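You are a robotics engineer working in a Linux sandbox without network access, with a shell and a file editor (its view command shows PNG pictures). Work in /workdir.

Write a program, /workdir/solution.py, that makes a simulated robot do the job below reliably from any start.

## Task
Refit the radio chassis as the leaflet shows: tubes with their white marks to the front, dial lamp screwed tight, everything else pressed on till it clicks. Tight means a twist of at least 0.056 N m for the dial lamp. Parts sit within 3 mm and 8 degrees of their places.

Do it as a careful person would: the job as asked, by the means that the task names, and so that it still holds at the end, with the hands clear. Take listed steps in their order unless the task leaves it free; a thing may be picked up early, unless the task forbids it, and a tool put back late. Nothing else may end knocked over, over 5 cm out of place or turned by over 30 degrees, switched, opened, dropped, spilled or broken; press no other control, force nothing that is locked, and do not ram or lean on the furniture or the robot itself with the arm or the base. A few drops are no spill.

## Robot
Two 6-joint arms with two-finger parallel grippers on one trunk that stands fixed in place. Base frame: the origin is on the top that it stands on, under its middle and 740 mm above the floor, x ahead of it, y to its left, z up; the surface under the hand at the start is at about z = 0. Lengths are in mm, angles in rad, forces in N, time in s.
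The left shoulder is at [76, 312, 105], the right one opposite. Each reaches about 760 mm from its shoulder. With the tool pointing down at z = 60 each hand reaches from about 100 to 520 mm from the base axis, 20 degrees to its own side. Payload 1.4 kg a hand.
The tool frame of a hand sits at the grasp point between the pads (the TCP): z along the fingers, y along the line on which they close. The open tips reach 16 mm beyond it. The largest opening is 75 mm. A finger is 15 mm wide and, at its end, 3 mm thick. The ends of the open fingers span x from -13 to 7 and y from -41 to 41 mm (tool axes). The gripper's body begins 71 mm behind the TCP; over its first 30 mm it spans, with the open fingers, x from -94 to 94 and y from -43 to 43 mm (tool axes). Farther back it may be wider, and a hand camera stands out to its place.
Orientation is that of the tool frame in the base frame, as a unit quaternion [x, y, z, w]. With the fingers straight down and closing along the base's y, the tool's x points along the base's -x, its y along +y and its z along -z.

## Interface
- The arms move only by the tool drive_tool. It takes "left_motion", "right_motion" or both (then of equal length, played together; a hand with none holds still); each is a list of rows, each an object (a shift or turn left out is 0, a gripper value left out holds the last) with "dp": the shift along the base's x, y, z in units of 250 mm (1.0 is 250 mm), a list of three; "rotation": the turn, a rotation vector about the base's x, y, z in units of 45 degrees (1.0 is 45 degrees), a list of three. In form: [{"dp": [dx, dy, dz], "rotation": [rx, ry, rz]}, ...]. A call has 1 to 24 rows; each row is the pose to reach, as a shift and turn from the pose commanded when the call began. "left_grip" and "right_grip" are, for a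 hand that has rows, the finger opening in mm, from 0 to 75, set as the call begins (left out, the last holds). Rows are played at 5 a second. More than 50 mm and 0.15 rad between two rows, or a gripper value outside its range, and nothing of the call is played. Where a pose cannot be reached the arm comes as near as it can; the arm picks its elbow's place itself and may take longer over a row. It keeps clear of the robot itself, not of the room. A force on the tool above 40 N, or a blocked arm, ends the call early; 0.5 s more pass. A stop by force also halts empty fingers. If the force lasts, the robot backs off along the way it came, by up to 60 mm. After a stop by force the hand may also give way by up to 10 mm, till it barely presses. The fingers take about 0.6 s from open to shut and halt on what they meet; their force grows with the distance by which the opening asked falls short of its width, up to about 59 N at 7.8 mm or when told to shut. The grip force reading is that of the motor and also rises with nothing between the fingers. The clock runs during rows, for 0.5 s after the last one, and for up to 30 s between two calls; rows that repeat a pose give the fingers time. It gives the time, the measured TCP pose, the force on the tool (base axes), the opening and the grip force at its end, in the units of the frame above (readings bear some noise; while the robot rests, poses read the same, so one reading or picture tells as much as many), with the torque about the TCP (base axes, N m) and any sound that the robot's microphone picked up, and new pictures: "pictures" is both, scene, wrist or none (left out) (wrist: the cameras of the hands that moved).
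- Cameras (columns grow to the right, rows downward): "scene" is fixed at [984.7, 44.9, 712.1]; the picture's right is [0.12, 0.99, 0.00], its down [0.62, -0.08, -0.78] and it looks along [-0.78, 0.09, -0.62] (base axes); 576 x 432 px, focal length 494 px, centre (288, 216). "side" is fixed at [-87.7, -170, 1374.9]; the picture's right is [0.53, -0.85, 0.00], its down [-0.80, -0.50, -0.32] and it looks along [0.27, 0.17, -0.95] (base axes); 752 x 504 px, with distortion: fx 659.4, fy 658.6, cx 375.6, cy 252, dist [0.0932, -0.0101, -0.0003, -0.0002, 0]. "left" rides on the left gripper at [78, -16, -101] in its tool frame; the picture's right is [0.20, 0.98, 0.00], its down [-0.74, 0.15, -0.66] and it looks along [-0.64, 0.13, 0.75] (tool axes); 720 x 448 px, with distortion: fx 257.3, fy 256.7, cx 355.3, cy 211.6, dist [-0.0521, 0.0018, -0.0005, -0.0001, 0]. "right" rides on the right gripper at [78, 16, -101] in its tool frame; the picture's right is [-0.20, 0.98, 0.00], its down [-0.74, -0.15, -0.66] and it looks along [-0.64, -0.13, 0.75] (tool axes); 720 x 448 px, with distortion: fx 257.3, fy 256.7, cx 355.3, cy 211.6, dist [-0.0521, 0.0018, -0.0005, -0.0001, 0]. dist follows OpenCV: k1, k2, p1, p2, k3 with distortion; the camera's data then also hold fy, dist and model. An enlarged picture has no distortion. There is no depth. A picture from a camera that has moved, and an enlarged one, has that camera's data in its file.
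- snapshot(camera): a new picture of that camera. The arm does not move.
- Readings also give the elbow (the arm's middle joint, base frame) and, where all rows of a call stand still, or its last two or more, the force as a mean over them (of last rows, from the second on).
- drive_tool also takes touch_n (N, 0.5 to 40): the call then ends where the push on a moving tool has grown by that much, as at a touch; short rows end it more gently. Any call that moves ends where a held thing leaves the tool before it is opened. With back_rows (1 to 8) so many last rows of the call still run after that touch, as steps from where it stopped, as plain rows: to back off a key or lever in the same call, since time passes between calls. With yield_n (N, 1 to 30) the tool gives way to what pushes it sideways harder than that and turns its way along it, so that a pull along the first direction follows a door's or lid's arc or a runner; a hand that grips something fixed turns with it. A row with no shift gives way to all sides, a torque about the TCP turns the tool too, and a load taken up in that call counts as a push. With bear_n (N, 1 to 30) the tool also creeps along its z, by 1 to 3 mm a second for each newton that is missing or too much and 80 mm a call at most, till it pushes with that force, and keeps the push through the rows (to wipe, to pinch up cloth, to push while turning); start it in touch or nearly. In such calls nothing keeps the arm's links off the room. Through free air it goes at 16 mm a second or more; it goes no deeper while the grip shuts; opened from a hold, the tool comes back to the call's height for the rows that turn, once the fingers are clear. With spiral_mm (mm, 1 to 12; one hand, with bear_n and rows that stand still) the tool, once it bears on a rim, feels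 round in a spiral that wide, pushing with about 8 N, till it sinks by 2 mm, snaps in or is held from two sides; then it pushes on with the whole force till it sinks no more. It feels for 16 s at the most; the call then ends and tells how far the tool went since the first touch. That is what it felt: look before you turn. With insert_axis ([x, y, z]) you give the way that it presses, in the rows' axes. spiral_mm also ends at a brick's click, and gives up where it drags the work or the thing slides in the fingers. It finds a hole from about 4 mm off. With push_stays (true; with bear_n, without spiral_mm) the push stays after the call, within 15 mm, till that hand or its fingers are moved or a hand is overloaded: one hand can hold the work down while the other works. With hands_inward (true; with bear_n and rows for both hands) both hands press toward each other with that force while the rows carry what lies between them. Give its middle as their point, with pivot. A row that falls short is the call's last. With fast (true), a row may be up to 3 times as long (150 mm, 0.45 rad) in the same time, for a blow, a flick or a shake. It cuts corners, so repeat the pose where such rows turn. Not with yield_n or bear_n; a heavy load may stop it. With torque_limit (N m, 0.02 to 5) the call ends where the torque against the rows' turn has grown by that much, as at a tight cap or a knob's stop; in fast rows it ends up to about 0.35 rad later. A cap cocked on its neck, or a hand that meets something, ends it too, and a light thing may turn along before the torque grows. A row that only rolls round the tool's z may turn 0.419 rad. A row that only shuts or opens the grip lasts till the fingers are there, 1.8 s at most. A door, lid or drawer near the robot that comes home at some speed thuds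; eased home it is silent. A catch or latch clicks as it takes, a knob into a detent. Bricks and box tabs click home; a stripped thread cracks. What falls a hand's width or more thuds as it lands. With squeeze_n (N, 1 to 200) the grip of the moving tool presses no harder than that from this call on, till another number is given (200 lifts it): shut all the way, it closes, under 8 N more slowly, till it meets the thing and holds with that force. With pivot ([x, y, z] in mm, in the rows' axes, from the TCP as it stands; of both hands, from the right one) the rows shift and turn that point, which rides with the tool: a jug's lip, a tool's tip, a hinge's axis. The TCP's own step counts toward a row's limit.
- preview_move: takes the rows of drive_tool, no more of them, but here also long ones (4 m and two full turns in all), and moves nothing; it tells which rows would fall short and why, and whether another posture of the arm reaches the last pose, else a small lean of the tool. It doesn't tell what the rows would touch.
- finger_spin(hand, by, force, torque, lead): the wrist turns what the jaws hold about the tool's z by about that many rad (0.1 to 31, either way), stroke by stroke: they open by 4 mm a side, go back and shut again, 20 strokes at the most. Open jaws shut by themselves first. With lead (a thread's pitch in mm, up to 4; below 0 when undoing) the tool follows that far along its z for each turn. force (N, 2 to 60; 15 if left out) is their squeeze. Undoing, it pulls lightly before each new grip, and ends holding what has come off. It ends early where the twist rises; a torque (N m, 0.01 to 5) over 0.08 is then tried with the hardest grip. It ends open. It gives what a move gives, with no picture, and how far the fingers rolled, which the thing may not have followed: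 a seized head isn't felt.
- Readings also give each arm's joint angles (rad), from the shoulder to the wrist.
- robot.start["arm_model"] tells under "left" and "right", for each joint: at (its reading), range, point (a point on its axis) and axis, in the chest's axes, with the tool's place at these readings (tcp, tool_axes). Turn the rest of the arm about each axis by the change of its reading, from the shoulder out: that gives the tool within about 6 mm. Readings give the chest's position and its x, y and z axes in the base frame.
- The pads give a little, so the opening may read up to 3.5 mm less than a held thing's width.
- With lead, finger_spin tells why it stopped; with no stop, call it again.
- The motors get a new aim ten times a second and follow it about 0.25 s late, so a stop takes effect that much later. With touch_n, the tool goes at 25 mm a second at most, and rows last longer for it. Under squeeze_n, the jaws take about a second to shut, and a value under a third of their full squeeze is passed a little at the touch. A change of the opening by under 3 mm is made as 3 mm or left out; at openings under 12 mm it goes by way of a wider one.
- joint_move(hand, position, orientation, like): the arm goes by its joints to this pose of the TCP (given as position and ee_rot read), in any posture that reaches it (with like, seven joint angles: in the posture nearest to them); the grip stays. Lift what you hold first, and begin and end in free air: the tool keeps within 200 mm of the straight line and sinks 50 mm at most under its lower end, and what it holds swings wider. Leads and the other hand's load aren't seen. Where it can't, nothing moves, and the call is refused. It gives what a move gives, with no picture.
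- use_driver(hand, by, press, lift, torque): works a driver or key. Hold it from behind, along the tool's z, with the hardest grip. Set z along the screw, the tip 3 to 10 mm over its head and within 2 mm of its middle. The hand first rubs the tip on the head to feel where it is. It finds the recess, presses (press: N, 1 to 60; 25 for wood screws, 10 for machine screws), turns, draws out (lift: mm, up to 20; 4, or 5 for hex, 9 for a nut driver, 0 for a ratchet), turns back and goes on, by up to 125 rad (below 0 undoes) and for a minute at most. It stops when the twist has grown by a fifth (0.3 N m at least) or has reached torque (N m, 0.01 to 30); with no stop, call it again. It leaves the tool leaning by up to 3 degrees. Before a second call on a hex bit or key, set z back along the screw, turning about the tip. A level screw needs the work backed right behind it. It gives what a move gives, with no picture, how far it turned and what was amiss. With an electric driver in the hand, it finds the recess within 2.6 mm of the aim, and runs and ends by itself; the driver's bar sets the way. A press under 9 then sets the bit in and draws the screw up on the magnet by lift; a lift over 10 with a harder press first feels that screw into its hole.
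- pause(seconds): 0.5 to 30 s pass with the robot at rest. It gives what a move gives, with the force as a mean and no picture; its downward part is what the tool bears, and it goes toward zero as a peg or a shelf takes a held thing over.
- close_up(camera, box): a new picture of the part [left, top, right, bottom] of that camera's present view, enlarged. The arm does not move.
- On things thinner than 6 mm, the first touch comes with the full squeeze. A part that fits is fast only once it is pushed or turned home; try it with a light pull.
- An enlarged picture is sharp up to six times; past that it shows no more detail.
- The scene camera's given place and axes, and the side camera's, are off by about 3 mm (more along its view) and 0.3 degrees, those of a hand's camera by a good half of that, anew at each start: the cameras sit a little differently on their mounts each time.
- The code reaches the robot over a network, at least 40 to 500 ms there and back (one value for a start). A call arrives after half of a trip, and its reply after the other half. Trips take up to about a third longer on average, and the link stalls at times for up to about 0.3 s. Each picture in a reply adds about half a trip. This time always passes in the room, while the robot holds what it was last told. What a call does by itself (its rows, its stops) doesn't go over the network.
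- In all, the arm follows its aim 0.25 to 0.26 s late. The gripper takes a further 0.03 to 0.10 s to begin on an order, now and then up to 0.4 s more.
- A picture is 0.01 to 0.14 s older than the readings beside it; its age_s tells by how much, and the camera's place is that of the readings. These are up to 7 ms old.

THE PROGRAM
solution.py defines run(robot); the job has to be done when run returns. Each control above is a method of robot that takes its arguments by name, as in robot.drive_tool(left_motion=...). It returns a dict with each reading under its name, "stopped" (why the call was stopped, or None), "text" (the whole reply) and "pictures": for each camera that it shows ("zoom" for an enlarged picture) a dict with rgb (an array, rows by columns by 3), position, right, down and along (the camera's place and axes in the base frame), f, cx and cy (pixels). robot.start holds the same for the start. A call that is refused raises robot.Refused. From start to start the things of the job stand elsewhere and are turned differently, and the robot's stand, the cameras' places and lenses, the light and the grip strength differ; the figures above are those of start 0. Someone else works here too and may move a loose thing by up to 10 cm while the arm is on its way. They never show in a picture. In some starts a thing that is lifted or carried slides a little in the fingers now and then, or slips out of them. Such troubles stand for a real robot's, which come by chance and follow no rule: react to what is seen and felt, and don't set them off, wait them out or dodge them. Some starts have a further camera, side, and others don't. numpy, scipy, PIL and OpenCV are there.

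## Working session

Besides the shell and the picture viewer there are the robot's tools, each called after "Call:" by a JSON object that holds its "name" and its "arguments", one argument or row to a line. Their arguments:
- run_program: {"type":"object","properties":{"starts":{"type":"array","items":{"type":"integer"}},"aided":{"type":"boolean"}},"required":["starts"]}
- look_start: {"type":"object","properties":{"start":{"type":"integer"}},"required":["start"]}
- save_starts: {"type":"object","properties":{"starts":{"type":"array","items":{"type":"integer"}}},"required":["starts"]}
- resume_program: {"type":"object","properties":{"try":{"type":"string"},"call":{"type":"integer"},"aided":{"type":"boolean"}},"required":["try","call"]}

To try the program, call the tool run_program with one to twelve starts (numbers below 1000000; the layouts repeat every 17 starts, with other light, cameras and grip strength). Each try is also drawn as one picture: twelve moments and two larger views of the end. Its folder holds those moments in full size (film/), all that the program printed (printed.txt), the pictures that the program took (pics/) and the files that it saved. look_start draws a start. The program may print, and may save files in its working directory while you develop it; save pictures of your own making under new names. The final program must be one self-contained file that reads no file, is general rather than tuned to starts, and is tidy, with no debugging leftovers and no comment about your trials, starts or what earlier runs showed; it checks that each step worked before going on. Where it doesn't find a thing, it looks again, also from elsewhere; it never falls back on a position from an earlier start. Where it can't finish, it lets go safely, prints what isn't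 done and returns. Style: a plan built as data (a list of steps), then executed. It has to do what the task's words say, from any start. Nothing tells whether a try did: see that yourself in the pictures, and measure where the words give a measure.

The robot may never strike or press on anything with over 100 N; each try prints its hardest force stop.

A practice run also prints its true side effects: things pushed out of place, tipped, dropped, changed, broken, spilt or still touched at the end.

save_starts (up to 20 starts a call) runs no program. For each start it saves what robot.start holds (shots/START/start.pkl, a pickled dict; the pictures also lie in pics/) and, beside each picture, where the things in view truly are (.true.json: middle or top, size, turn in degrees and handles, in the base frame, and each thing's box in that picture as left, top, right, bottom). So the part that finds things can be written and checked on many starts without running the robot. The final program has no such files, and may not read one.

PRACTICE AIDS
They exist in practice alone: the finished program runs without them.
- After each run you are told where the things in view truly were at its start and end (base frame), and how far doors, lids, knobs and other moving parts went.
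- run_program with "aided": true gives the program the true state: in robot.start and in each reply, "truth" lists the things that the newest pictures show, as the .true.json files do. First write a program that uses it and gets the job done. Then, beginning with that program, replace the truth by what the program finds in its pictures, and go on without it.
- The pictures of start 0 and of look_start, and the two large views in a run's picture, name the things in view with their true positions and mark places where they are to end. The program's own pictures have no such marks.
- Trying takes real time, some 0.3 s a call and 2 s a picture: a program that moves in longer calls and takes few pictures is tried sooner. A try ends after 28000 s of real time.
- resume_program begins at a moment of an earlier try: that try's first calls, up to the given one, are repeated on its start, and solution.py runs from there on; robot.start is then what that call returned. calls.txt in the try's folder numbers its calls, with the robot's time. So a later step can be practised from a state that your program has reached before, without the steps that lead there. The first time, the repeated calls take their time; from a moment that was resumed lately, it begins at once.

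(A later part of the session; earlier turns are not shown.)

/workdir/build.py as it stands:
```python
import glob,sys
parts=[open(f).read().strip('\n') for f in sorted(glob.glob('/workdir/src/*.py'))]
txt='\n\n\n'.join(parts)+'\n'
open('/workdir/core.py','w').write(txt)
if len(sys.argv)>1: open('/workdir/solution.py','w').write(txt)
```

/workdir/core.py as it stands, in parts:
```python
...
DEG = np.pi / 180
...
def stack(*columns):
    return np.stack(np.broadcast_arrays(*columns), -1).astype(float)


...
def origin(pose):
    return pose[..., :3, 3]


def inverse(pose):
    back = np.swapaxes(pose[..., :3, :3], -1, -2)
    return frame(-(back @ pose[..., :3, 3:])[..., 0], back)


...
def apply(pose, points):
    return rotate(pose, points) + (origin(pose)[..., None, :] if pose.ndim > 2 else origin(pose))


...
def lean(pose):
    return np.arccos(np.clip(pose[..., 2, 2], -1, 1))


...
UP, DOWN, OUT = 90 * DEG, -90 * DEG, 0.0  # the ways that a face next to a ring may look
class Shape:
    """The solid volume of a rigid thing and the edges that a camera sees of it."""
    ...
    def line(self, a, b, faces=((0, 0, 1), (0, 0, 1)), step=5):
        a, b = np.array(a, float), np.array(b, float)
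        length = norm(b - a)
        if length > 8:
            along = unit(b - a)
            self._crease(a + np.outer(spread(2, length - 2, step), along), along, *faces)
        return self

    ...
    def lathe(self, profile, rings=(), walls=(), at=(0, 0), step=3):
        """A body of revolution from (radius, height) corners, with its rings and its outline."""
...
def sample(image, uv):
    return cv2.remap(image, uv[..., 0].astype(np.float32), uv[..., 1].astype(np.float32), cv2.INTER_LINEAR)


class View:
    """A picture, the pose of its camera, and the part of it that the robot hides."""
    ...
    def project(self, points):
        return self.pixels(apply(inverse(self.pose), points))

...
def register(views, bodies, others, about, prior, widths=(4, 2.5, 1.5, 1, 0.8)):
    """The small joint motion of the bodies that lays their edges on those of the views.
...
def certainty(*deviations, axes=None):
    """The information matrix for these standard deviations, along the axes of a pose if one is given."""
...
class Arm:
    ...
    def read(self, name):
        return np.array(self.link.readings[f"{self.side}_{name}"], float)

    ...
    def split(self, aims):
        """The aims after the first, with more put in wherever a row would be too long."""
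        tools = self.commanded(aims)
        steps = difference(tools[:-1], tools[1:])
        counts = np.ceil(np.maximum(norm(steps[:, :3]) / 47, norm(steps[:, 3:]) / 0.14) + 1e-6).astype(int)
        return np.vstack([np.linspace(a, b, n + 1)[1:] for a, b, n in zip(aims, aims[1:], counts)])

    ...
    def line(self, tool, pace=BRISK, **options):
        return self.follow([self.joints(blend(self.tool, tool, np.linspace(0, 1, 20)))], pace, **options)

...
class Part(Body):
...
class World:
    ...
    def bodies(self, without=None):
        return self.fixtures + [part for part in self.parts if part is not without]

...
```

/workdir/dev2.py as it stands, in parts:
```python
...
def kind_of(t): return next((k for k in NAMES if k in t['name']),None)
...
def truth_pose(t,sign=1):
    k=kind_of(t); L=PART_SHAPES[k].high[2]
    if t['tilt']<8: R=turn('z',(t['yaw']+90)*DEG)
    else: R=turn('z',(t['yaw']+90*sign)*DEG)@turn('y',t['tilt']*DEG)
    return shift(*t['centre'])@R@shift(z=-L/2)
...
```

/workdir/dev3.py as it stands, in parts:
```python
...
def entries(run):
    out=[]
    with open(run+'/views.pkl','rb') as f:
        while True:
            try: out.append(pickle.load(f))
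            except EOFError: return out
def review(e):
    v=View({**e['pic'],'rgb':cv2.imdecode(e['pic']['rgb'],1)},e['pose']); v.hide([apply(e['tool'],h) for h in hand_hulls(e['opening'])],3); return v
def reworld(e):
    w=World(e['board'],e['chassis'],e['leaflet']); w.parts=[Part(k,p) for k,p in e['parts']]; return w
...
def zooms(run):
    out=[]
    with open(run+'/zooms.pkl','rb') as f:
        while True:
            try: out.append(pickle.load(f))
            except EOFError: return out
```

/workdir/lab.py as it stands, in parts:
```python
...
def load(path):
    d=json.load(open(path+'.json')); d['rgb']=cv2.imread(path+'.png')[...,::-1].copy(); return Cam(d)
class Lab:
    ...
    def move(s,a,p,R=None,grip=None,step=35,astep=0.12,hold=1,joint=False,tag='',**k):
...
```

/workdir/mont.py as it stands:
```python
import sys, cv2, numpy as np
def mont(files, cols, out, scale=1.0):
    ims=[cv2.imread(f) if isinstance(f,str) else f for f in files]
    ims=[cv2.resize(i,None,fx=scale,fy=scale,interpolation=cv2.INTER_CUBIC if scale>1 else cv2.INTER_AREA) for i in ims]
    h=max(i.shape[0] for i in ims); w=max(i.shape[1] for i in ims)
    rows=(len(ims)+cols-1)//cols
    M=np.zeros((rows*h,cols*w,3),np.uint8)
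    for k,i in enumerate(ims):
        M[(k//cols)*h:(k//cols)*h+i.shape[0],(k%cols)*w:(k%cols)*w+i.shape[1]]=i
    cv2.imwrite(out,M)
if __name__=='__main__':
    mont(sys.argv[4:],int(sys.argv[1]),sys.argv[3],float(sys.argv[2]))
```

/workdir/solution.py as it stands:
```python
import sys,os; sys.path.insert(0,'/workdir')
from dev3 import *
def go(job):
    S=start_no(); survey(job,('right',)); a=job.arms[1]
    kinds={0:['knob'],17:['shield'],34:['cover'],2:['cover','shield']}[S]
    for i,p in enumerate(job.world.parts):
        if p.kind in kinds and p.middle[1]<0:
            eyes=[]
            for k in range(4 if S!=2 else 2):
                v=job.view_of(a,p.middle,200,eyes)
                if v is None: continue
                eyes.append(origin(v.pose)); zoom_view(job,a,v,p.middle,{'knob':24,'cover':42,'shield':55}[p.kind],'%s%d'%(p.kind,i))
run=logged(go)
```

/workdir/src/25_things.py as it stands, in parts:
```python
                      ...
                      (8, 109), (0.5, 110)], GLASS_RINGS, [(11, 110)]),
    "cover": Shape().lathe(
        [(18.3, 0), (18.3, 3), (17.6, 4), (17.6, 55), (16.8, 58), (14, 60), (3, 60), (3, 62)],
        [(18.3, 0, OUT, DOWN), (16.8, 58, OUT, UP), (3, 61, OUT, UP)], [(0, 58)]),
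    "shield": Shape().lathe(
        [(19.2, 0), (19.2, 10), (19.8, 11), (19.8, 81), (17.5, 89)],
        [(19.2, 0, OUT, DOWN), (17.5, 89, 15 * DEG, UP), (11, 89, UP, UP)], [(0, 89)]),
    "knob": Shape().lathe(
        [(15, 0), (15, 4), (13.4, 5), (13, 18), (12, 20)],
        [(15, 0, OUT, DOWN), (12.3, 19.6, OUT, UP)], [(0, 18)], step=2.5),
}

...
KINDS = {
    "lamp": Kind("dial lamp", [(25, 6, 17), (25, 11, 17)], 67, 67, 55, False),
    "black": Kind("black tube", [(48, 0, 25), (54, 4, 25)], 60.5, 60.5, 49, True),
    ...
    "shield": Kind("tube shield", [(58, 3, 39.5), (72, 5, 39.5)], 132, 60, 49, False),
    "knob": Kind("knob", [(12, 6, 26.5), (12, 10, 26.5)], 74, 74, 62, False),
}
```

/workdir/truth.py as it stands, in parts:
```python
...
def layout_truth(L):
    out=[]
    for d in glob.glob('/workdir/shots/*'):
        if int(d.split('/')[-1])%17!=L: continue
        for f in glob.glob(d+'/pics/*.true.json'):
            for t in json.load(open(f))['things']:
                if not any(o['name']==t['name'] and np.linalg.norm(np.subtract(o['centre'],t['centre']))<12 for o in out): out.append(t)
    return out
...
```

View /workdir/v/a.png

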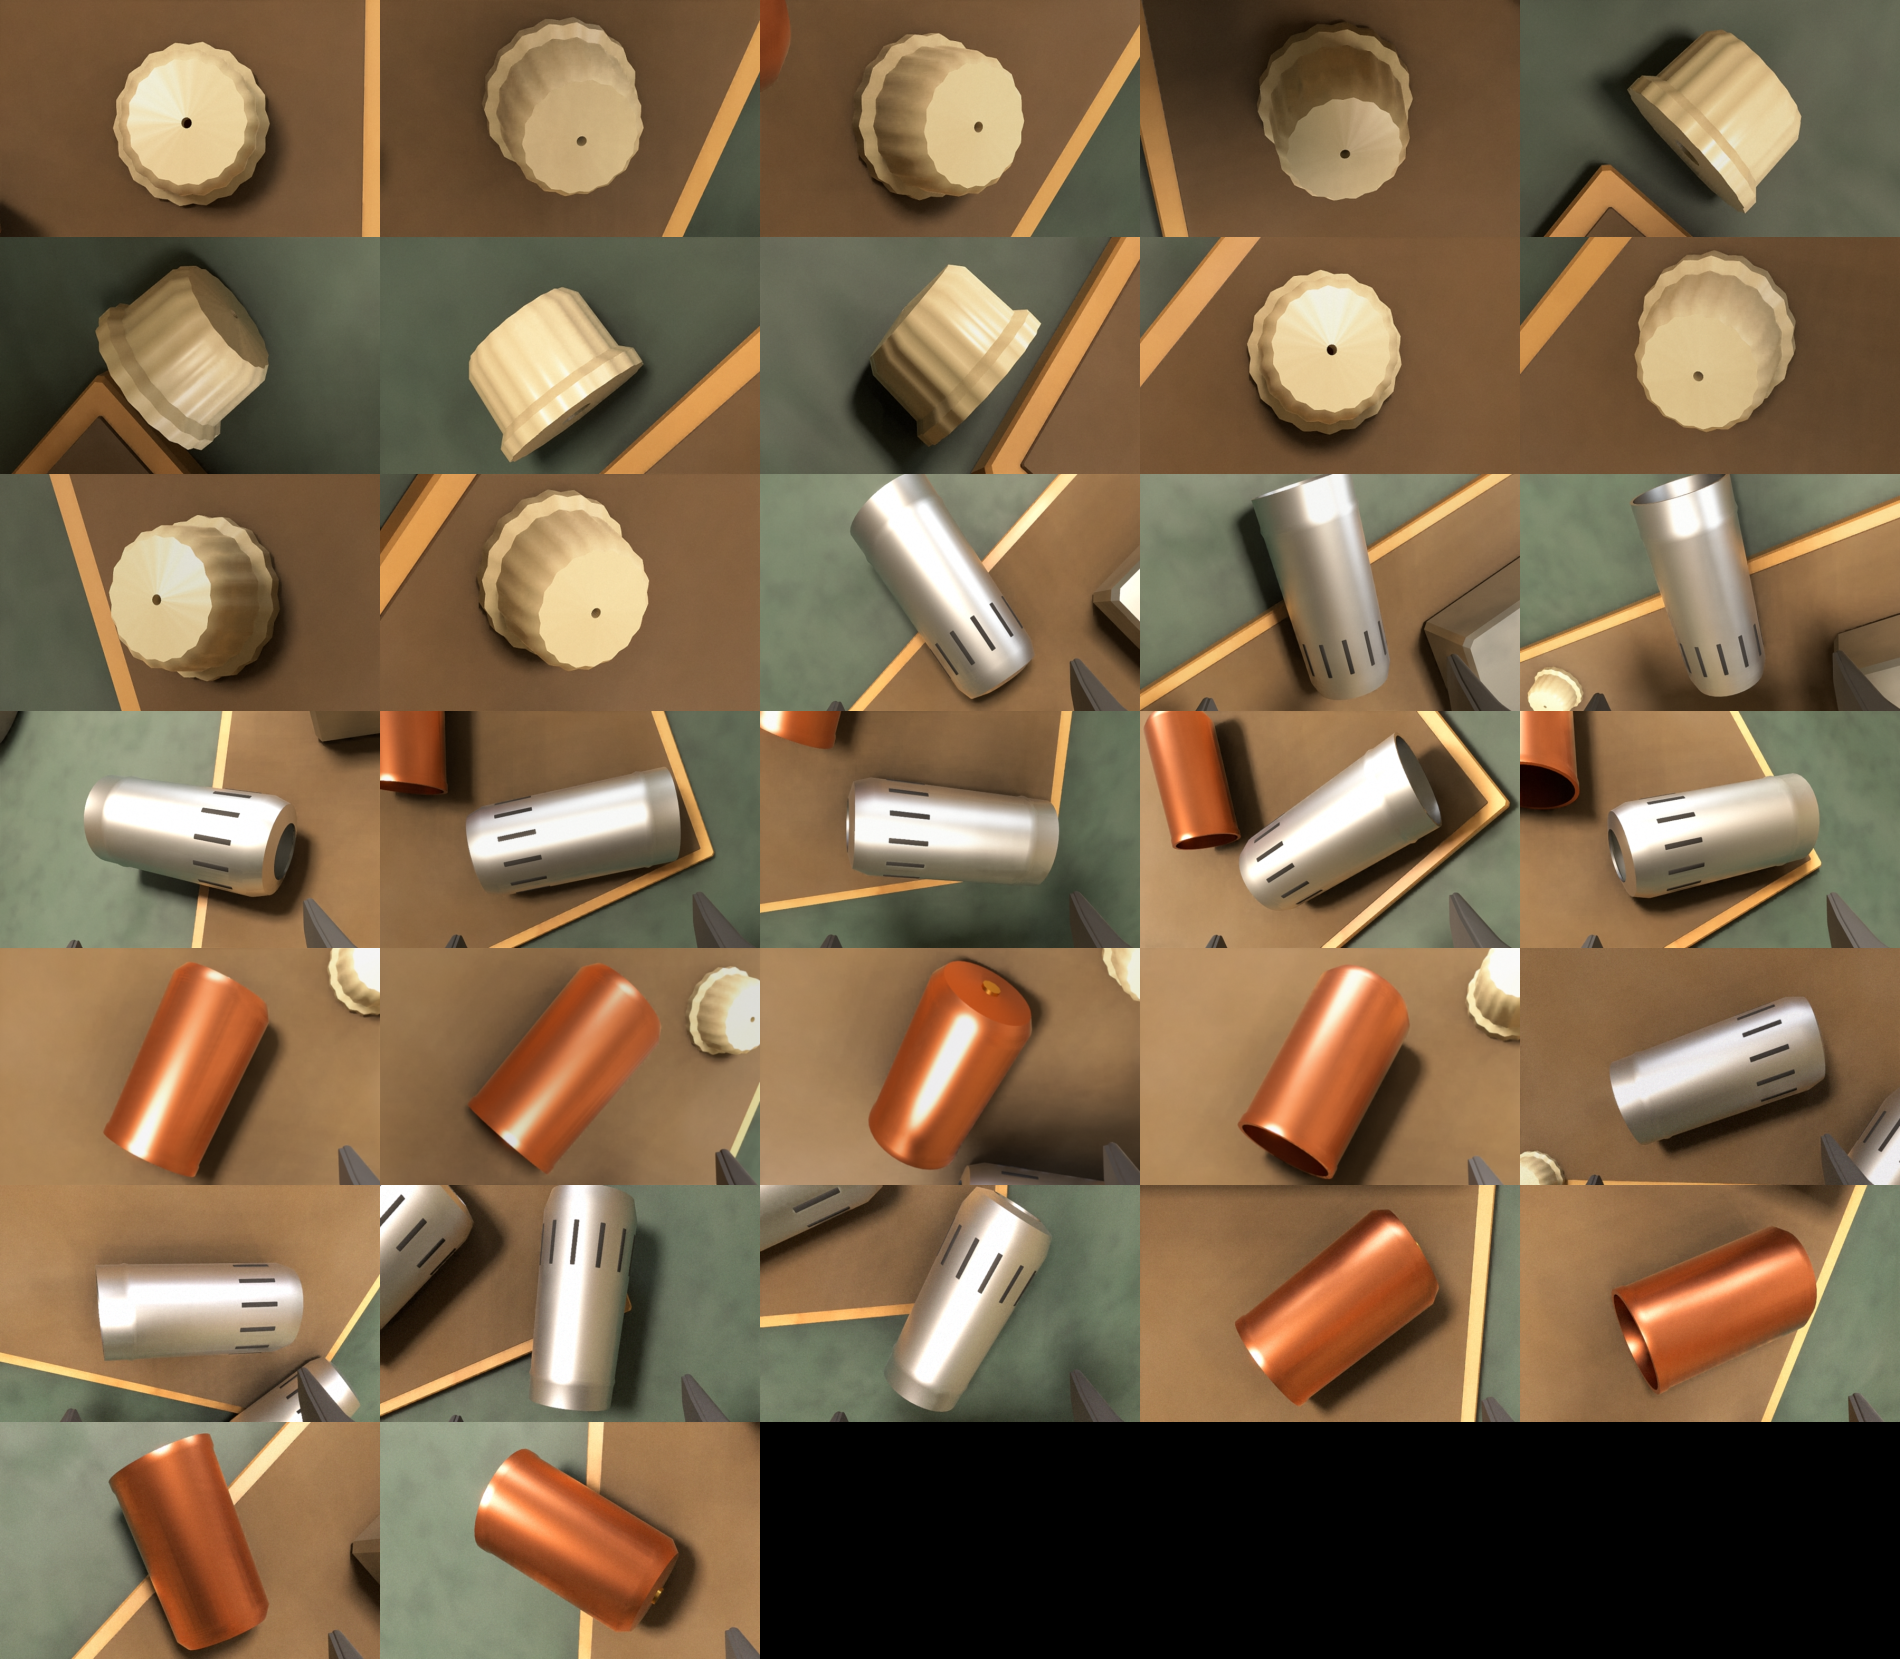

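```bash
cd /workdir; cat > t31.py <<'E'
from dev3 import *
G={}
for S in (0,17,34,2):
    for z in zooms('runs/015_start%d'%S): G.setdefault((S,z['name']),[]).append(z)
out={}
for (S,name),Z in G.items():
    T=[t for t in layout_truth(S%17) if kind_of(t)]; i=int(''.join(c for c in name if c.isdigit())); t=T[i]; best=None
    V=[]
    for z in Z:
        k=3 if 'knob' in name else 1.5; p=dict(z['pic']); p['rgb']=cv2.resize(p['rgb'],None,fx=1/k,fy=1/k,interpolation=cv2.INTER_AREA); p['f']/=k; p['cx']/=k; p['cy']/=k; p.pop('fy',None); V.append(View(p,z['pose']))
    for sign in (1,-1):
      for d in (0,):
        p=Part(kind_of(t),truth_pose(t,sign))
        f=register(V,[p],[],p.middle,certainty(2,2,2,.1,.1,.1),(6,4,3,2,1.5,1)); p.pose=f.move@p.pose
        if best is None or f.quality>best[0]: best=(f.quality,p,sign)
        print(S,name,sign,'q%.2f'%f.quality,(p.middle-t['centre']).round(1),round(lean(p.pose)/DEG,1),t['tilt'])
    out[S,name]=(best[1].kind,best[1].pose,Z)
pickle.dump(out,open('zfit.pkl','wb'))
def plane(z,kind,pose,k):
    v=View(z['pic'],z['pose']); eye=origin(inverse(pose)@v.pose); L=PART_SHAPES[kind].high[2]; R=PART_SHAPES[kind].high[0]+4
    zz,rr=np.meshgrid(np.arange(L+4,-4,-1/k),np.arange(-R,R,1/k),indexing='ij')
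    D=np.hypot(*eye[:2]); a=np.arctan2(eye[1],eye[0])+np.sign(rr)*np.arccos(np.abs(rr)/D)
    im=sample(v.rgb,v.project(apply(pose,stack(np.abs(rr)*np.cos(a),np.abs(rr)*np.sin(a),zz).reshape(-1,3))).reshape(*zz.shape,2))[...,::-1].copy()
    r,h=PART_SHAPES[kind].profile
    for s in (1,-1): cv2.polylines(im,[np.c_[(s*r+R)*k,(L+4-h)*k].astype(np.int32)],False,(0,255,0),1)
    for h in range(0,int(L)+1,5 if kind=='knob' else 10): y=int((L+4-h)*k); cv2.line(im,(0,y),(14,y),(255,255,255),1); cv2.putText(im,str(h),(0,y-2),0,.4,(255,255,255))
    return im,np.degrees(np.arctan2(eye[2]-L/2,D))
ims=[]
for key,(kind,pose,Z) in out.items():
    P=[plane(z,kind,pose,{'knob':13,'cover':9,'shield':7}[kind]) for z in Z]; P.sort(key=lambda p:abs(p[1]))
    for im,e in P[:3 if kind=='knob' else 1]:
        if abs(e)<13: ims.append(im); print(key,round(e))
mont(ims,4,'v/a.png',1)
E
python3 t31.py
```

```text
0 knob9 1 q0.55 [-0.9  0.4 -1.8] 5.8 0
0 knob9 -1 q0.55 [-0.9  0.4 -1.8] 5.8 0
0 knob10 1 q0.49 [-2.  -0.6  2.2] 93.0 94
0 knob10 -1 q0.41 [-0.8 -1.8 -0.1] 81.3 94
0 knob11 1 q0.61 [-1.9  0.5 -1. ] 5.4 0
0 knob11 -1 q0.61 [-1.9  0.5 -1. ] 5.4 0
17 shield5 1 q0.53 [-2.3 -0.7  0.8] 86.7 89
17 shield5 -1 q0.60 [-1.5 -0.8  1. ] 90.9 89
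17 shield6 1 q0.60 [-0.4 -0.9  0. ] 91.0 90
17 shield6 -1 q0.54 [ 0.4 -1.1 -0.4] 85.8 90
34 cover8 1 q0.61 [-1.4 -0.5 -0.4] 89.8 90
34 cover8 -1 q0.56 [-3.5 -4.8 -0.2] 87.8 90
2 shield5 1 q0.63 [ 2.2 -1.5 -1. ] 86.5 90
2 shield5 -1 q0.66 [ 2.8 -1.2 -0.3] 91.6 90
2 shield6 1 q0.67 [ 4.  -0.5  2.2] 90.5 90
2 shield6 -1 q0.64 [ 4.3 -0.2  1.9] 88.0 90
2 cover7 1 q0.62 [-0.6 -2.7 -0.7] 87.8 90
2 cover7 -1 q0.65 [ 3.3  0.1 -0.4] 89.3 90
2 cover8 1 q0.55 [-2.1  1.2 -0.4] 88.8 89
2 cover8 -1 q0.65 [ 2.2 -0.8 -0.4] 89.2 89
(0, 'knob10') 6
(0, 'knob10') -8
(0, 'knob10') -10
(17, 'shield5') 6
(17, 'shield6') -2
(34, 'cover8') 0
(2, 'shield5') 1
(2, 'shield6') 2
(2, 'cover7') 2
(2, 'cover8') 0
```

View /workdir/v/a.png

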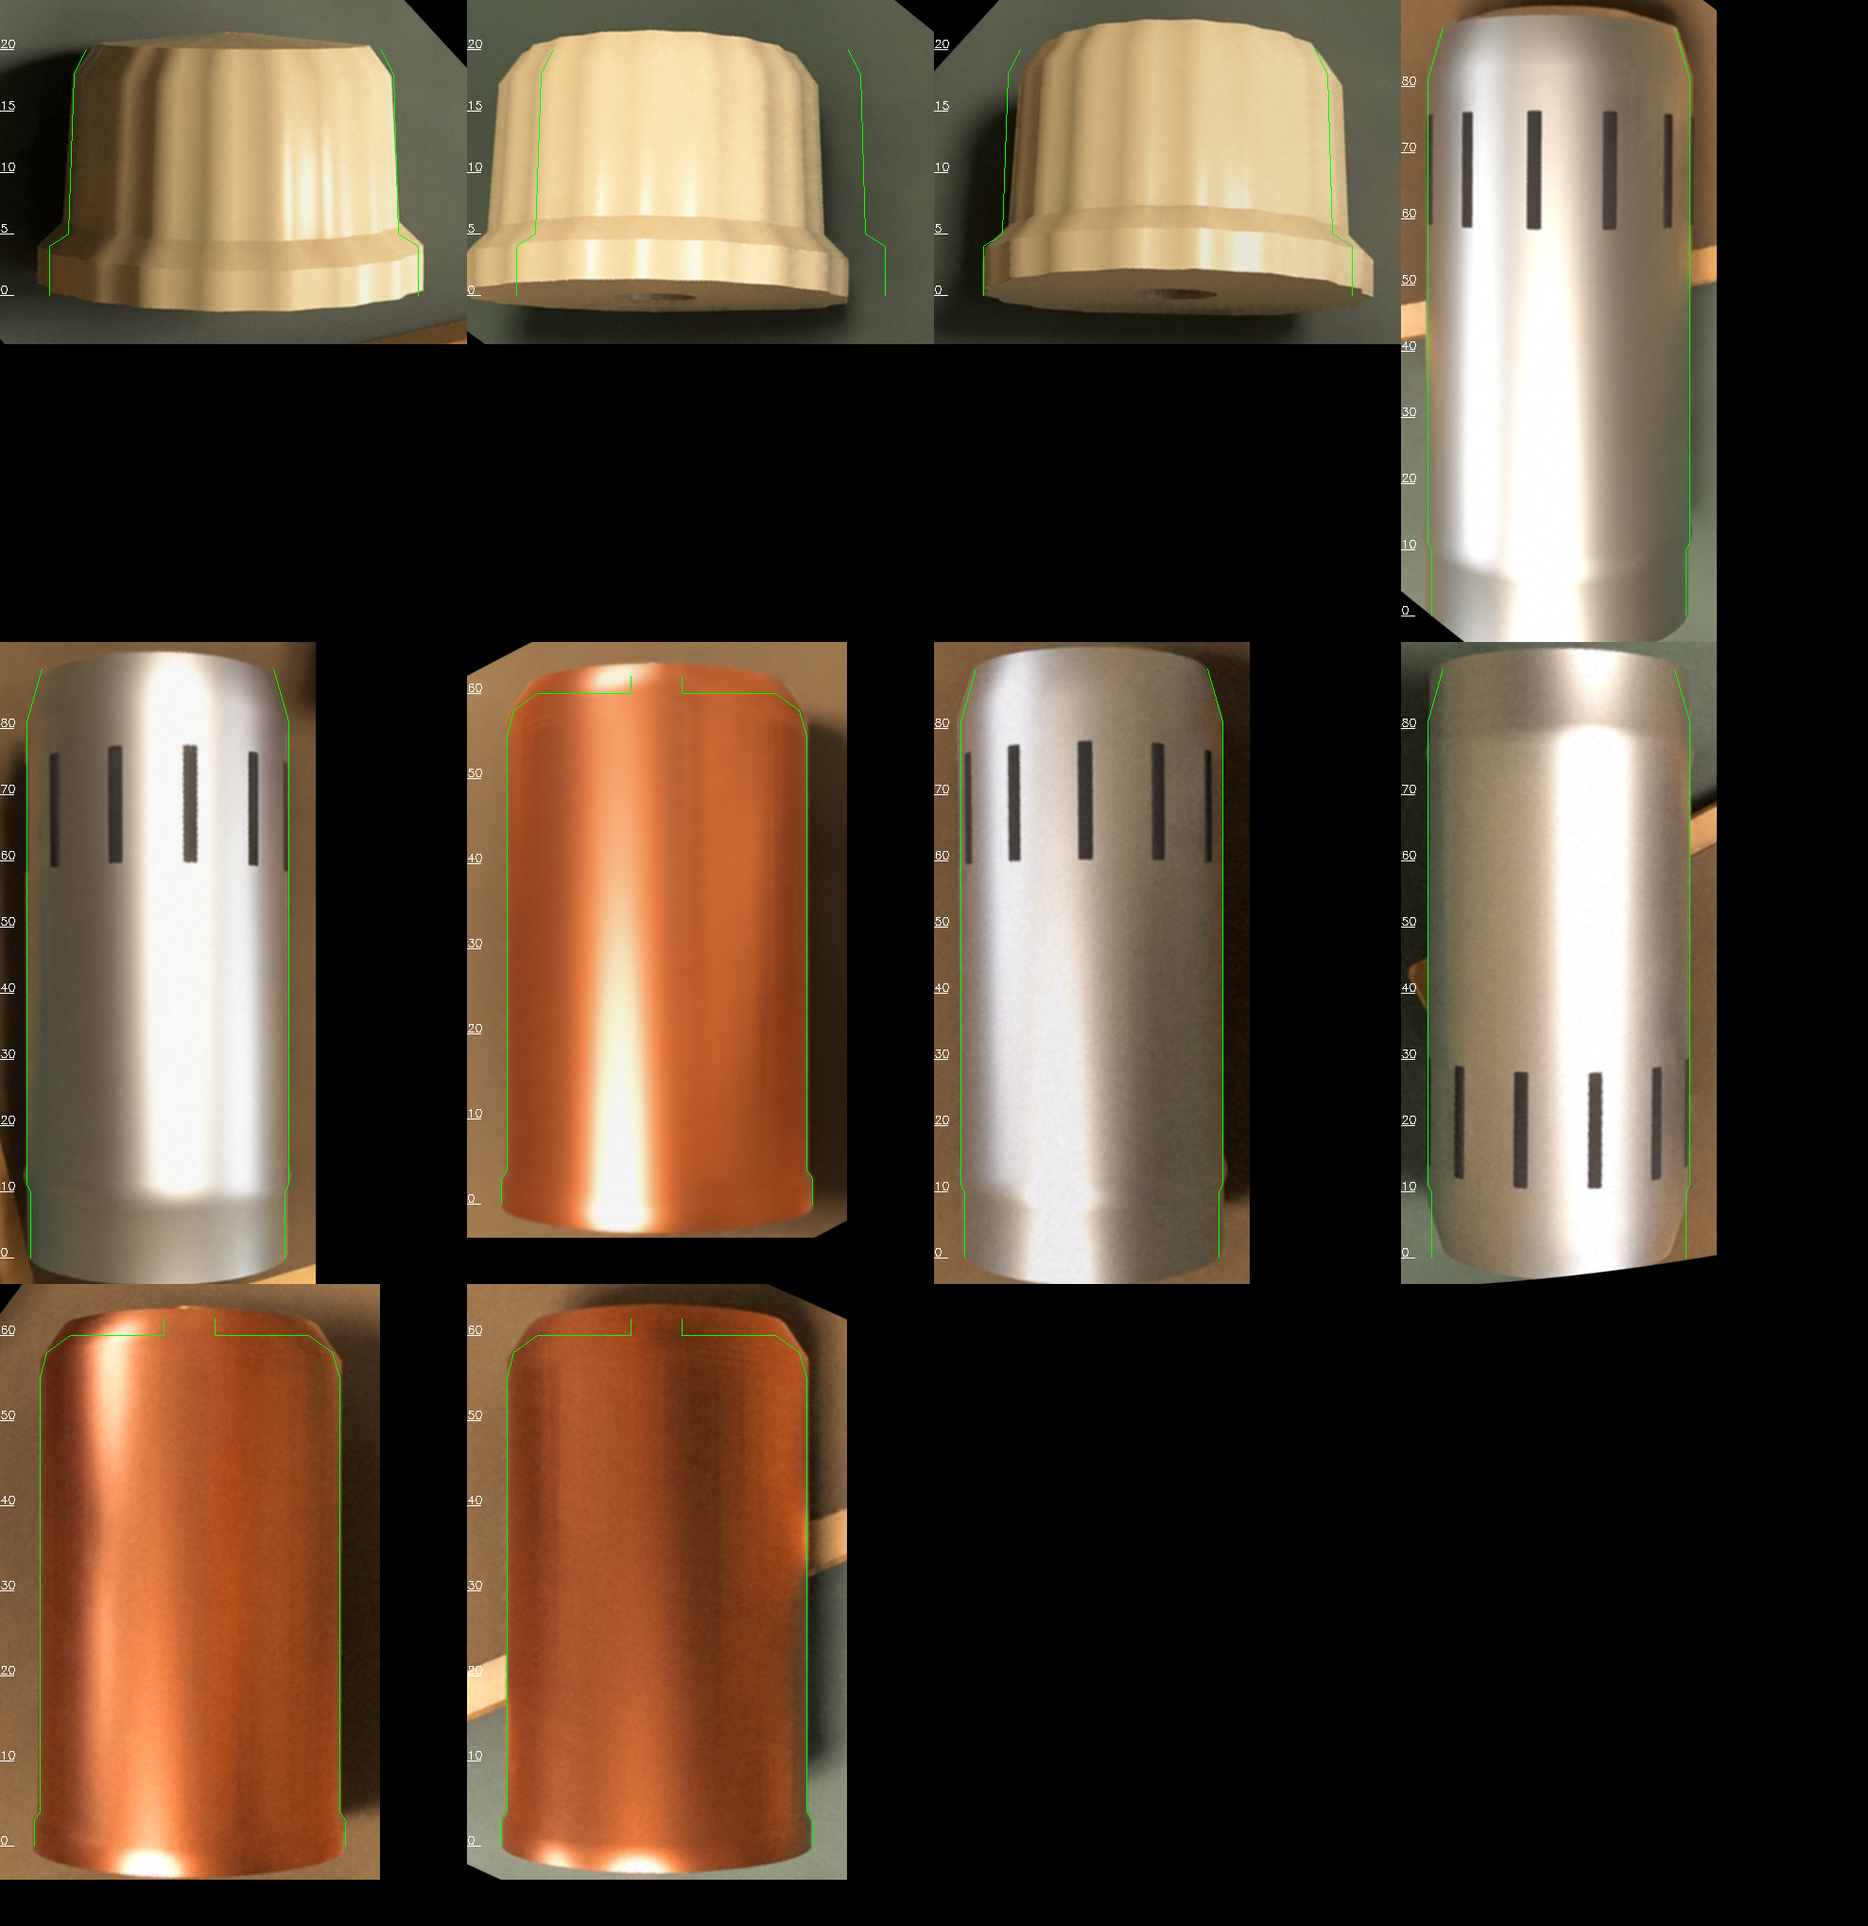

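```bash
cd /workdir; python3 - <<'E'
import re
s=open('src/25_things.py').read()
a=s.index('    "cover": Shape()'); b=s.index('}\n',a)
s=s[:a]+'''    "cover": Shape().lathe(
        [(18.3, 0), (18.3, 2.5), (17.6, 4), (17.6, 56), (15, 60), (2.5, 61), (2.5, 62)],
        [(18.3, 0, OUT, DOWN), (16.8, -0.2, DOWN, DOWN), (15, 60, 30 * DEG, UP)], [(0, 60)]),
    "shield": Shape().lathe(
        [(19.3, 0), (19.3, 10), (19.7, 11), (19.7, 81.5), (17.7, 87.7), (11, 89)],
        [(19.3, 0, OUT, DOWN), (17.7, 87.7, 15 * DEG, UP), (11, 89, UP, UP)], [(0, 88)]),
    "knob": Shape().lathe(
        [(14.9, 0), (14.9, 3), (13.1, 5), (12.4, 16.5), (10.6, 19.3), (0.5, 20.5)],
        [(14.9, 0, OUT, DOWN), (14.9, 3, OUT, 45 * DEG), (10.6, 19.3, 30 * DEG, UP)], [(0, 19.3)], step=2.5),
'''+s[b:]
s=s.replace('74, 74, 62, False','74, 74, 65, False').replace('67, 67, 55, False','67, 67, 56.3, False')
open('src/25_things.py','w').write(s)
E
python3 build.py; python3 t31.py | head -20
cat > t32.py <<'E'
from dev3 import *
out={}
for S in range(12):
    E=entries('runs/012_start%d'%S); V=[review(e) for e in E]; w=reworld(E[-1]); T=[t for t in layout_truth(S) if kind_of(t)]
    for t,p in zip(T,w.parts):
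        if p.kind in('black','small','large'): continue
        res=[]
        for sign in ((1,-1) if t['tilt']>8 else (1,)):
            p.pose=truth_pose(t,sign); f=register(V,[p],w.bodies(p),p.middle,certainty(2,2,2,.1,.1,.1),(3,2,1.5,1)); res.append((f.quality,f.count,f.move@p.pose))
        q,n,p.pose=max(res,key=lambda r:r[0])
        print(S,p.kind,[(round(r[0],2),r[1]) for r in res],(p.middle-t['centre']).round(1),round(lean(p.pose)/DEG),t['tilt'])
    out[S]=[(p.kind,p.pose) for p in w.parts]
pickle.dump(out,open('sfit.pkl','wb'))
E
time python3 t32.py > t32.txt; cat t32.txt | sed 's/np.float..//g' | awk 'NR<=100' | cut -c1-90
```

```text
0 knob9 1 q0.54 [-0.9 -0.   1. ] 2.2 0
0 knob9 -1 q0.54 [-0.9 -0.   1. ] 2.2 0
0 knob10 1 q0.50 [-2.5 -0.6  2.8] 92.9 94
0 knob10 -1 q0.32 [-0.3 -1.1  0. ] 81.7 94
0 knob11 1 q0.50 [-1.7  0.6  1. ] 4.5 0
0 knob11 -1 q0.50 [-1.7  0.6  1. ] 4.5 0
17 shield5 1 q0.55 [-2.8 -0.5  1.2] 87.3 89
17 shield5 -1 q0.65 [-0.9 -0.8  1.4] 90.3 89
17 shield6 1 q0.68 [-0.2 -0.9 -0.2] 89.4 90
17 shield6 -1 q0.57 [ 1.8 -1.4 -0.1] 88.5 90
34 cover8 1 q0.62 [-1.4 -0.4 -0.3] 89.9 90
34 cover8 -1 q0.49 [-2.3 -2.4 -0.5] 88.3 90
2 shield5 1 q0.67 [ 1.6 -1.6 -0.1] 87.7 90
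2 shield5 -1 q0.75 [ 3.4 -0.9  0.2] 90.4 90
2 shield6 1 q0.68 [ 3.5 -1.3  2.5] 88.5 90
2 shield6 -1 q0.73 [4.4 0.2 2.2] 90.1 90
2 cover7 1 q0.60 [ 1.6 -1.2 -1.2] 87.7 90
2 cover7 -1 q0.68 [ 3.3  0.  -0.5] 89.7 90
2 cover8 1 q0.54 [-0.7  0.6 -0.4] 88.2 89
2 cover8 -1 q0.62 [ 2.5 -0.9 -0. ] 88.0 89
0 shield [((0.58), 688), ((0.61), 746)] [-0.5 -0.3  2.9] 91 89
0 shield [((0.69), 462), ((0.66), 401)] [ 0.1 -1.6  0.4] 89 90
0 cover [((0.73), 430), ((0.69), 410)] [ 0.4 -0.9 -2.5] 89 90
0 cover [((0.72), 527), ((0.64), 618)] [ 0.1 -0.7  1. ] 91 90
0 knob [((0.77), 463)] [-0.7 -0.5  0.9] 1 0
0 knob [((0.58), 217), ((0.44), 250)] [-1.9 -0.6  2.8] 89 94
0 knob [((0.7), 203)] [0.4 0.5 3.9] 4 0
0 lamp [((0.55), 240), ((0.78), 238)] [ 0.7 -0.7  0.5] 81 85
1 shield [((0.62), 579), ((0.68), 482)] [ 2.7  0.  -0.7] 90 91
1 shield [((0.64), 353), ((0.58), 323)] [ 3.7 -0.8 -1.2] 90 90
1 cover [((0.71), 444), ((0.63), 430)] [ 1.  -0.7  0. ] 89 89
1 cover [((0.66), 509), ((0.75), 542)] [ 2.2 -0.4  0.2] 90 90
1 knob [((0.74), 474)] [2.1 1.9 0.8] 1 0
1 knob [((0.72), 329)] [1.8 0.6 0.8] 1 0
1 knob [((0.72), 432)] [ 2.4 -0.4  1.1] 4 0
1 lamp [((0.66), 178)] [-0.9 -1.  -0.5] 6 0
2 shield [((0.64), 197), ((0.63), 210)] [ 1.5 -2.5 -0.1] 88 90
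2 shield [((0.63), 179), ((0.64), 195)] [ 3.9 -0.7  0.6] 91 90
2 cover [((0.71), 306), ((0.75), 394)] [3.1 0.3 0.4] 89 90
2 cover [((0.68), 528), ((0.76), 441)] [ 2.5 -1.  -0.4] 90 89
2 knob [((0.75), 119)] [3.4 0.2 0.7] 1 0
2 knob [((0.74), 325)] [ 3.4 -1.1  1. ] 3 0
2 knob [((0.71), 137)] [ 2.7 -0.1  0.8] 2 0
2 lamp [((0.68), 73)] [-1.6  0.1 -0.6] 2 0
3 shield [((0.68), 582), ((0.72), 584)] [0.1 0.5 0.2] 91 90
3 shield [((0.62), 290), ((0.6), 282)] [ 0.7 -0.3 -0.2] 91 90
3 cover [((0.25), 255), ((0.35), 317)] [-6.2 -2.3  2.3] 71 90
3 cover [((0.2), 317), ((0.27), 320)] [-5.8 -4.1  4.7] 66 90
3 knob [((0.53), 394), ((0.61), 418)] [ 0.   0.2 -0. ] 19 27
3 knob [((0.73), 262)] [-0.2  0.8  1.3] 2 0
3 knob [((0.74), 347)] [-0.4  0.6  0.9] 2 0
3 lamp [((0.69), 111)] [ 0.2  0.2 -0.1] 1 0
4 shield [((0.22), 506), ((0.32), 446)] [-1.3 -0.4 -0.3] 114 101
4 shield [((0.61), 473), ((0.55), 393)] [-0.5 -0.1  0.1] 89 89
4 cover [((0.77), 414), ((0.69), 377)] [-1.1 -1.2 -0.6] 89 90
4 cover [((0.72), 505), ((0.66), 555)] [-1.   0.3 -0.6] 89 90
4 knob [((0.73), 485)] [-0.7  1.   0.2] 3 0
4 knob [((0.72), 328)] [-0.8  0.8  0.6] 3 0
4 knob [((0.75), 370)] [-1.4  1.3 -0.6] 4 0
4 lamp [((0.65), 132)] [ 0.3  0.3 -0.3] 2 0
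5 shield [((0.73), 395), ((0.65), 456)] [-0.5  0.2  0.5] 89 90
5 shield [((0.71), 234), ((0.74), 263)] [-0.  -0.1  1. ] 90 90
5 cover [((0.7), 161), ((0.79), 151)] [0.3 0.2 0.9] 90 90
5 cover [((0.73), 346), ((0.64), 341)] [-0.2 -0.9  0.2] 89 90
5 knob [((0.71), 372)] [-0.4  0.9  1.2] 2 0
5 knob [((0.68), 282)] [0.3 0.5 1.2] 3 0
5 knob [((0.67), 292), ((0.59), 240)] [-0.1  0.6  0.7] 33 33
5 lamp [((0.64), 19)] [-1.3  2.4 -0.6] 2 0
6 shield [((0.72), 534), ((0.64), 558)] [-0.5  0.2  0.7] 90 90
6 shield [((0.72), 367), ((0.69), 384)] [-1.1 -0.4  0.1] 90 90
6 cover [((0.67), 199), ((0.77), 363)] [ 0.1  0.1 -0.4] 104 106
6 cover [((0.74), 303), ((0.62), 370)] [ 0.3 -0.1  0.1] 90 90
6 knob [((0.73), 121)] [-1.7  1.4  3.1] 4 0
6 knob [((0.77), 180)] [-0.1  0.6  1. ] 1 0
6 knob [((0.65), 228)] [-0.2  0.7  0.9] 3 0
6 lamp [((0.79), 113)] [0.  0.4 0.3] 1 0
7 shield [((0.57), 198), ((0.57), 180)] [ 0.5 -0.6 -1.6] 92 89
7 shield [((0.65), 313), ((0.7), 269)] [ 0.8  0.2 -0.9] 91 91
7 cover [((0.74), 368), ((0.65), 413)] [0.8 0.4 0. ] 89 90
7 cover [((0.25), 280), ((0.17), 247)] [1.3 0.5 2.5] 70 79
7 knob [((0.74), 80)] [-0.5 -0.2  1.1] 2 0
7 knob [((0.54), 259), ((0.52), 298)] [-0.2 -0.2  1.1] 23 29
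7 knob [((0.76), 246)] [0.5 0.4 0.5] 2 0
7 lamp [((0.7), 25)] [-2.   3.5 -0.8] 2 0
8 shield [((0.62), 277), ((0.69), 227)] [ 0.3  0.1 -0.3] 90 90
8 shield [((0.65), 398), ((0.68), 481)] [-1.1  0.2 -0.3] 90 90
8 cover [((0.73), 115), ((0.79), 201)] [-0.2 -0.5 -0.5] 90 90
8 cover [((0.71), 281), ((0.76), 353)] [ 0.6 -0.1 -0.5] 91 91
8 knob [((0.72), 325)] [-0.4  0.5  0.3] 3 0
8 knob [((0.75), 69), ((0.68), 57)] [ 0.2 -0.4 -0.4] 27 33
8 knob [((0.79), 30)] [-0.6 -0.8  0.3] 1 0
8 lamp [((0.69), 173)] [ 0.2 -0.3 -0. ] 1 0
9 shield [((0.17), 440), ((0.17), 445)] [-0.2 -2.9  1.5] 88 90
9 shield [((0.64), 494), ((0.6), 568)] [-0.9 -0.7 -0.4] 90 90
9 cover [((0.18), 546), ((0.17), 674)] [ 5.1  4.9 -1.2] 83 90
9 cover [((0.16), 323), ((0.21), 385)] [ 1.2 -1.8 -0. ] 107 90
9 knob [((0.74), 391)] [-1.8  0.6  1. ] 2 0
9 knob [((0.74), 261)] [-2.   0.9  1.3] 4 0
9 knob [((0.65), 245), ((0.53), 256)] [-1.1  1.6  0. ] 25 32
9 lamp [((0.69), 135)] [ 1.   0.  -0.1] 1 0
10 shield [((0.63), 290), ((0.68), 341)] [ 0.9 -1.1  0.6] 90 89
10 shield [((0.64), 649), ((0.67), 648)] [ 0.1 -0.2  0. ] 90 90
10 cover [((0.78), 596), ((0.69), 646)] [ 0.3 -0.2 -0.4] 89 89
10 cover [((0.76), 315), ((0.65), 349)] [ 0.5 -0.5 -0.5] 90 90
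10 knob [((0.72), 593), ((0.56), 537)] [-0.3 -0.5  1.1] 18 22
10 knob [((0.78), 425)] [-0.6  0.1  0.9] 3 0
10 knob [((0.74), 355)] [-0.2  0.6  1.1] 1 0
10 lamp [((0.56), 158), ((0.72), 162)] [-0.6  0.8  0.4] 82 85
11 shield [((0.63), 464), ((0.67), 422)] [-1.6 -1.1  0.2] 91 91
11 shield [((0.65), 486), ((0.64), 533)] [-2.2 -1.3 -0. ] 88 90
11 cover [((0.73), 218), ((0.65), 229)] [-2.7 -1.1 -0.1] 89 90
11 cover [((0.64), 629), ((0.71), 639)] [ 0.2  0.5 -0.1] 89 89
11 knob [((0.72), 252)] [-1.2  0.9  0.2] 2 0
11 knob [((0.68), 449)] [-1.6  2.   1.7] 5 0
11 knob [((0.69), 465)] [-1.5  2.2  1.4] 5 0
11 lamp [((0.71), 150), ((0.73), 164)] [ 2.6  0.4 -0.2] 78 84/workdir/t31.py:22: RuntimeWarning: invalid value encountered in arccos
  D=np.hypot(*eye[:2]); a=np.arctan2(eye[1],eye[0])+np.sign(rr)*np.arccos(np.abs(rr)/D)

real	0m18.664s
user	0m17.232s
sys	0m1.261s
```

```bash
cd /workdir; python3 - <<'E'
from dev3 import *
for run in ['012_start3','012_start4','012_start7','012_start9','013_start30','013_start64','014_start2','014_start13']:
    L=pickle.load(open('runs/%s/log.pkl'%run,'rb')); T0=layout_truth(int(run.split('start')[1])%17); print(run)
    seen={}
    for l in L:
        for t in l['state'].get('truth') or []:
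            if any(k in t['name'] for k in ('chassis','board','cover','shield','leaflet')):
                key=(t['name'],*t['centre'],t['yaw'],t['tilt'])
                if key not in seen and not any(o['name']==t['name'] and o['centre']==t['centre'] for o in T0): seen[key]=1; print('  ',l['n'],l['state'].get('clock'),key)
    print('   T0',[(t['name'][-7:],*t['centre'],t['yaw'],t['tilt']) for t in T0 if any(k in t['name'] for k in ('chassis','cover','shield'))])
E
```

```text
012_start3
   2 9.2 ('radio leaflet', 624.0, 169.0, 133.0, -92.0, 0)
   T0 [('chassis', 352.0, 130.0, 57.0, -90.0, 0), (' shield', 346.0, -98.0, 29.0, -1.0, 90), (' shield', 598.0, -127.0, 20.0, -177.0, 90), ('l cover', 398.0, -268.0, 27.0, -45.0, 90), ('l cover', 296.0, -213.0, 27.0, -39.0, 90)]
012_start4
   2 8.9 ('radio leaflet', 574.0, 178.0, 133.0, -91.0, 0)
   T0 [('chassis', 301.0, 131.0, 57.0, -90.0, 0), (' shield', 428.0, -83.0, 27.0, 50.0, 101), (' shield', 346.0, -270.0, 29.0, -16.0, 89), ('l cover', 421.0, -224.0, 27.0, 135.0, 90), ('l cover', 358.0, -95.0, 27.0, 39.0, 90)]
012_start7
   T0 [('chassis', 355.0, 34.0, 57.0, -91.0, 0), (' shield', 386.0, -379.0, 28.0, 2.0, 89), (' shield', 453.0, -299.0, 29.0, 50.0, 91), ('l cover', 345.0, -209.0, 27.0, 113.0, 90), ('l cover', 203.0, -396.0, 24.0, -138.0, 79)]
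012_start9
   2 9.3 ('radio leaflet', 604.0, 183.0, 133.0, -93.0, 0)
   T0 [('chassis', 350.0, 102.0, 57.0, -90.0, 0), (' shield', 211.0, 64.0, 29.0, -97.0, 90), (' shield', 457.0, -126.0, 29.0, 175.0, 90), ('l cover', 403.0, -150.0, 27.0, 3.0, 90), ('l cover', 418.0, -297.0, 27.0, 25.0, 90)]
013_start30
   52 69.3 ('copper coil cover', 482.0, -261.0, 24.0, -27.0, 107)
   54 70.6 ('copper coil cover', 482.0, -261.0, 24.0, -26.0, 107)
   55 72.3 ('copper coil cover', 482.0, -261.0, 24.0, -25.0, 107)
   56 73.9 ('copper coil cover', 482.0, -261.0, 24.0, -24.0, 108)
   57 75.6 ('copper coil cover', 482.0, -261.0, 24.0, -22.0, 108)
   58 77.2 ('copper coil cover', 482.0, -261.0, 24.0, -21.0, 108)
   T0 [('chassis', 352.0, 30.0, 57.0, -90.0, 0), (' shield', 477.0, -192.0, 27.0, 52.0, 79), (' shield', 252.0, -400.0, 27.0, -139.0, 101), ('l cover', 482.0, -262.0, 24.0, -28.0, 107), ('l cover', 440.0, -367.0, 27.0, -2.0, 89)]
013_start64
   42 56.8 ('copper coil cover', 482.0, -261.0, 24.0, -27.0, 107)
   43 57.8 ('copper coil cover', 482.0, -261.0, 24.0, -26.0, 107)
   45 61.2 ('copper coil cover', 482.0, -261.0, 24.0, -24.0, 108)
   46 62.9 ('copper coil cover', 482.0, -261.0, 24.0, -22.0, 108)
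   48 64.8 ('copper coil cover', 482.0, -261.0, 24.0, -21.0, 108)
   T0 [('chassis', 352.0, 30.0, 57.0, -90.0, 0), (' shield', 477.0, -192.0, 27.0, 52.0, 79), (' shield', 252.0, -400.0, 27.0, -139.0, 101), ('l cover', 482.0, -262.0, 24.0, -28.0, 107), ('l cover', 440.0, -367.0, 27.0, -2.0, 89)]
014_start2
   T0 [('chassis', 367.0, 138.0, 57.0, -91.0, 0), (' shield', 375.0, -220.0, 29.0, 108.0, 90), (' shield', 450.0, -273.0, 28.0, 150.0, 90), ('l cover', 425.0, -94.0, 27.0, 126.0, 90), ('l cover', 225.0, -81.0, 27.0, 69.0, 89)]
014_start13
   39 114.4 ('copper coil cover', 482.0, -263.0, 24.0, -36.0, 106)
   T0 [('chassis', 352.0, 30.0, 57.0, -90.0, 0), (' shield', 477.0, -192.0, 27.0, 52.0, 79), (' shield', 252.0, -400.0, 27.0, -139.0, 101), ('l cover', 482.0, -262.0, 24.0, -28.0, 107), ('l cover', 440.0, -367.0, 27.0, -2.0, 89)]
```

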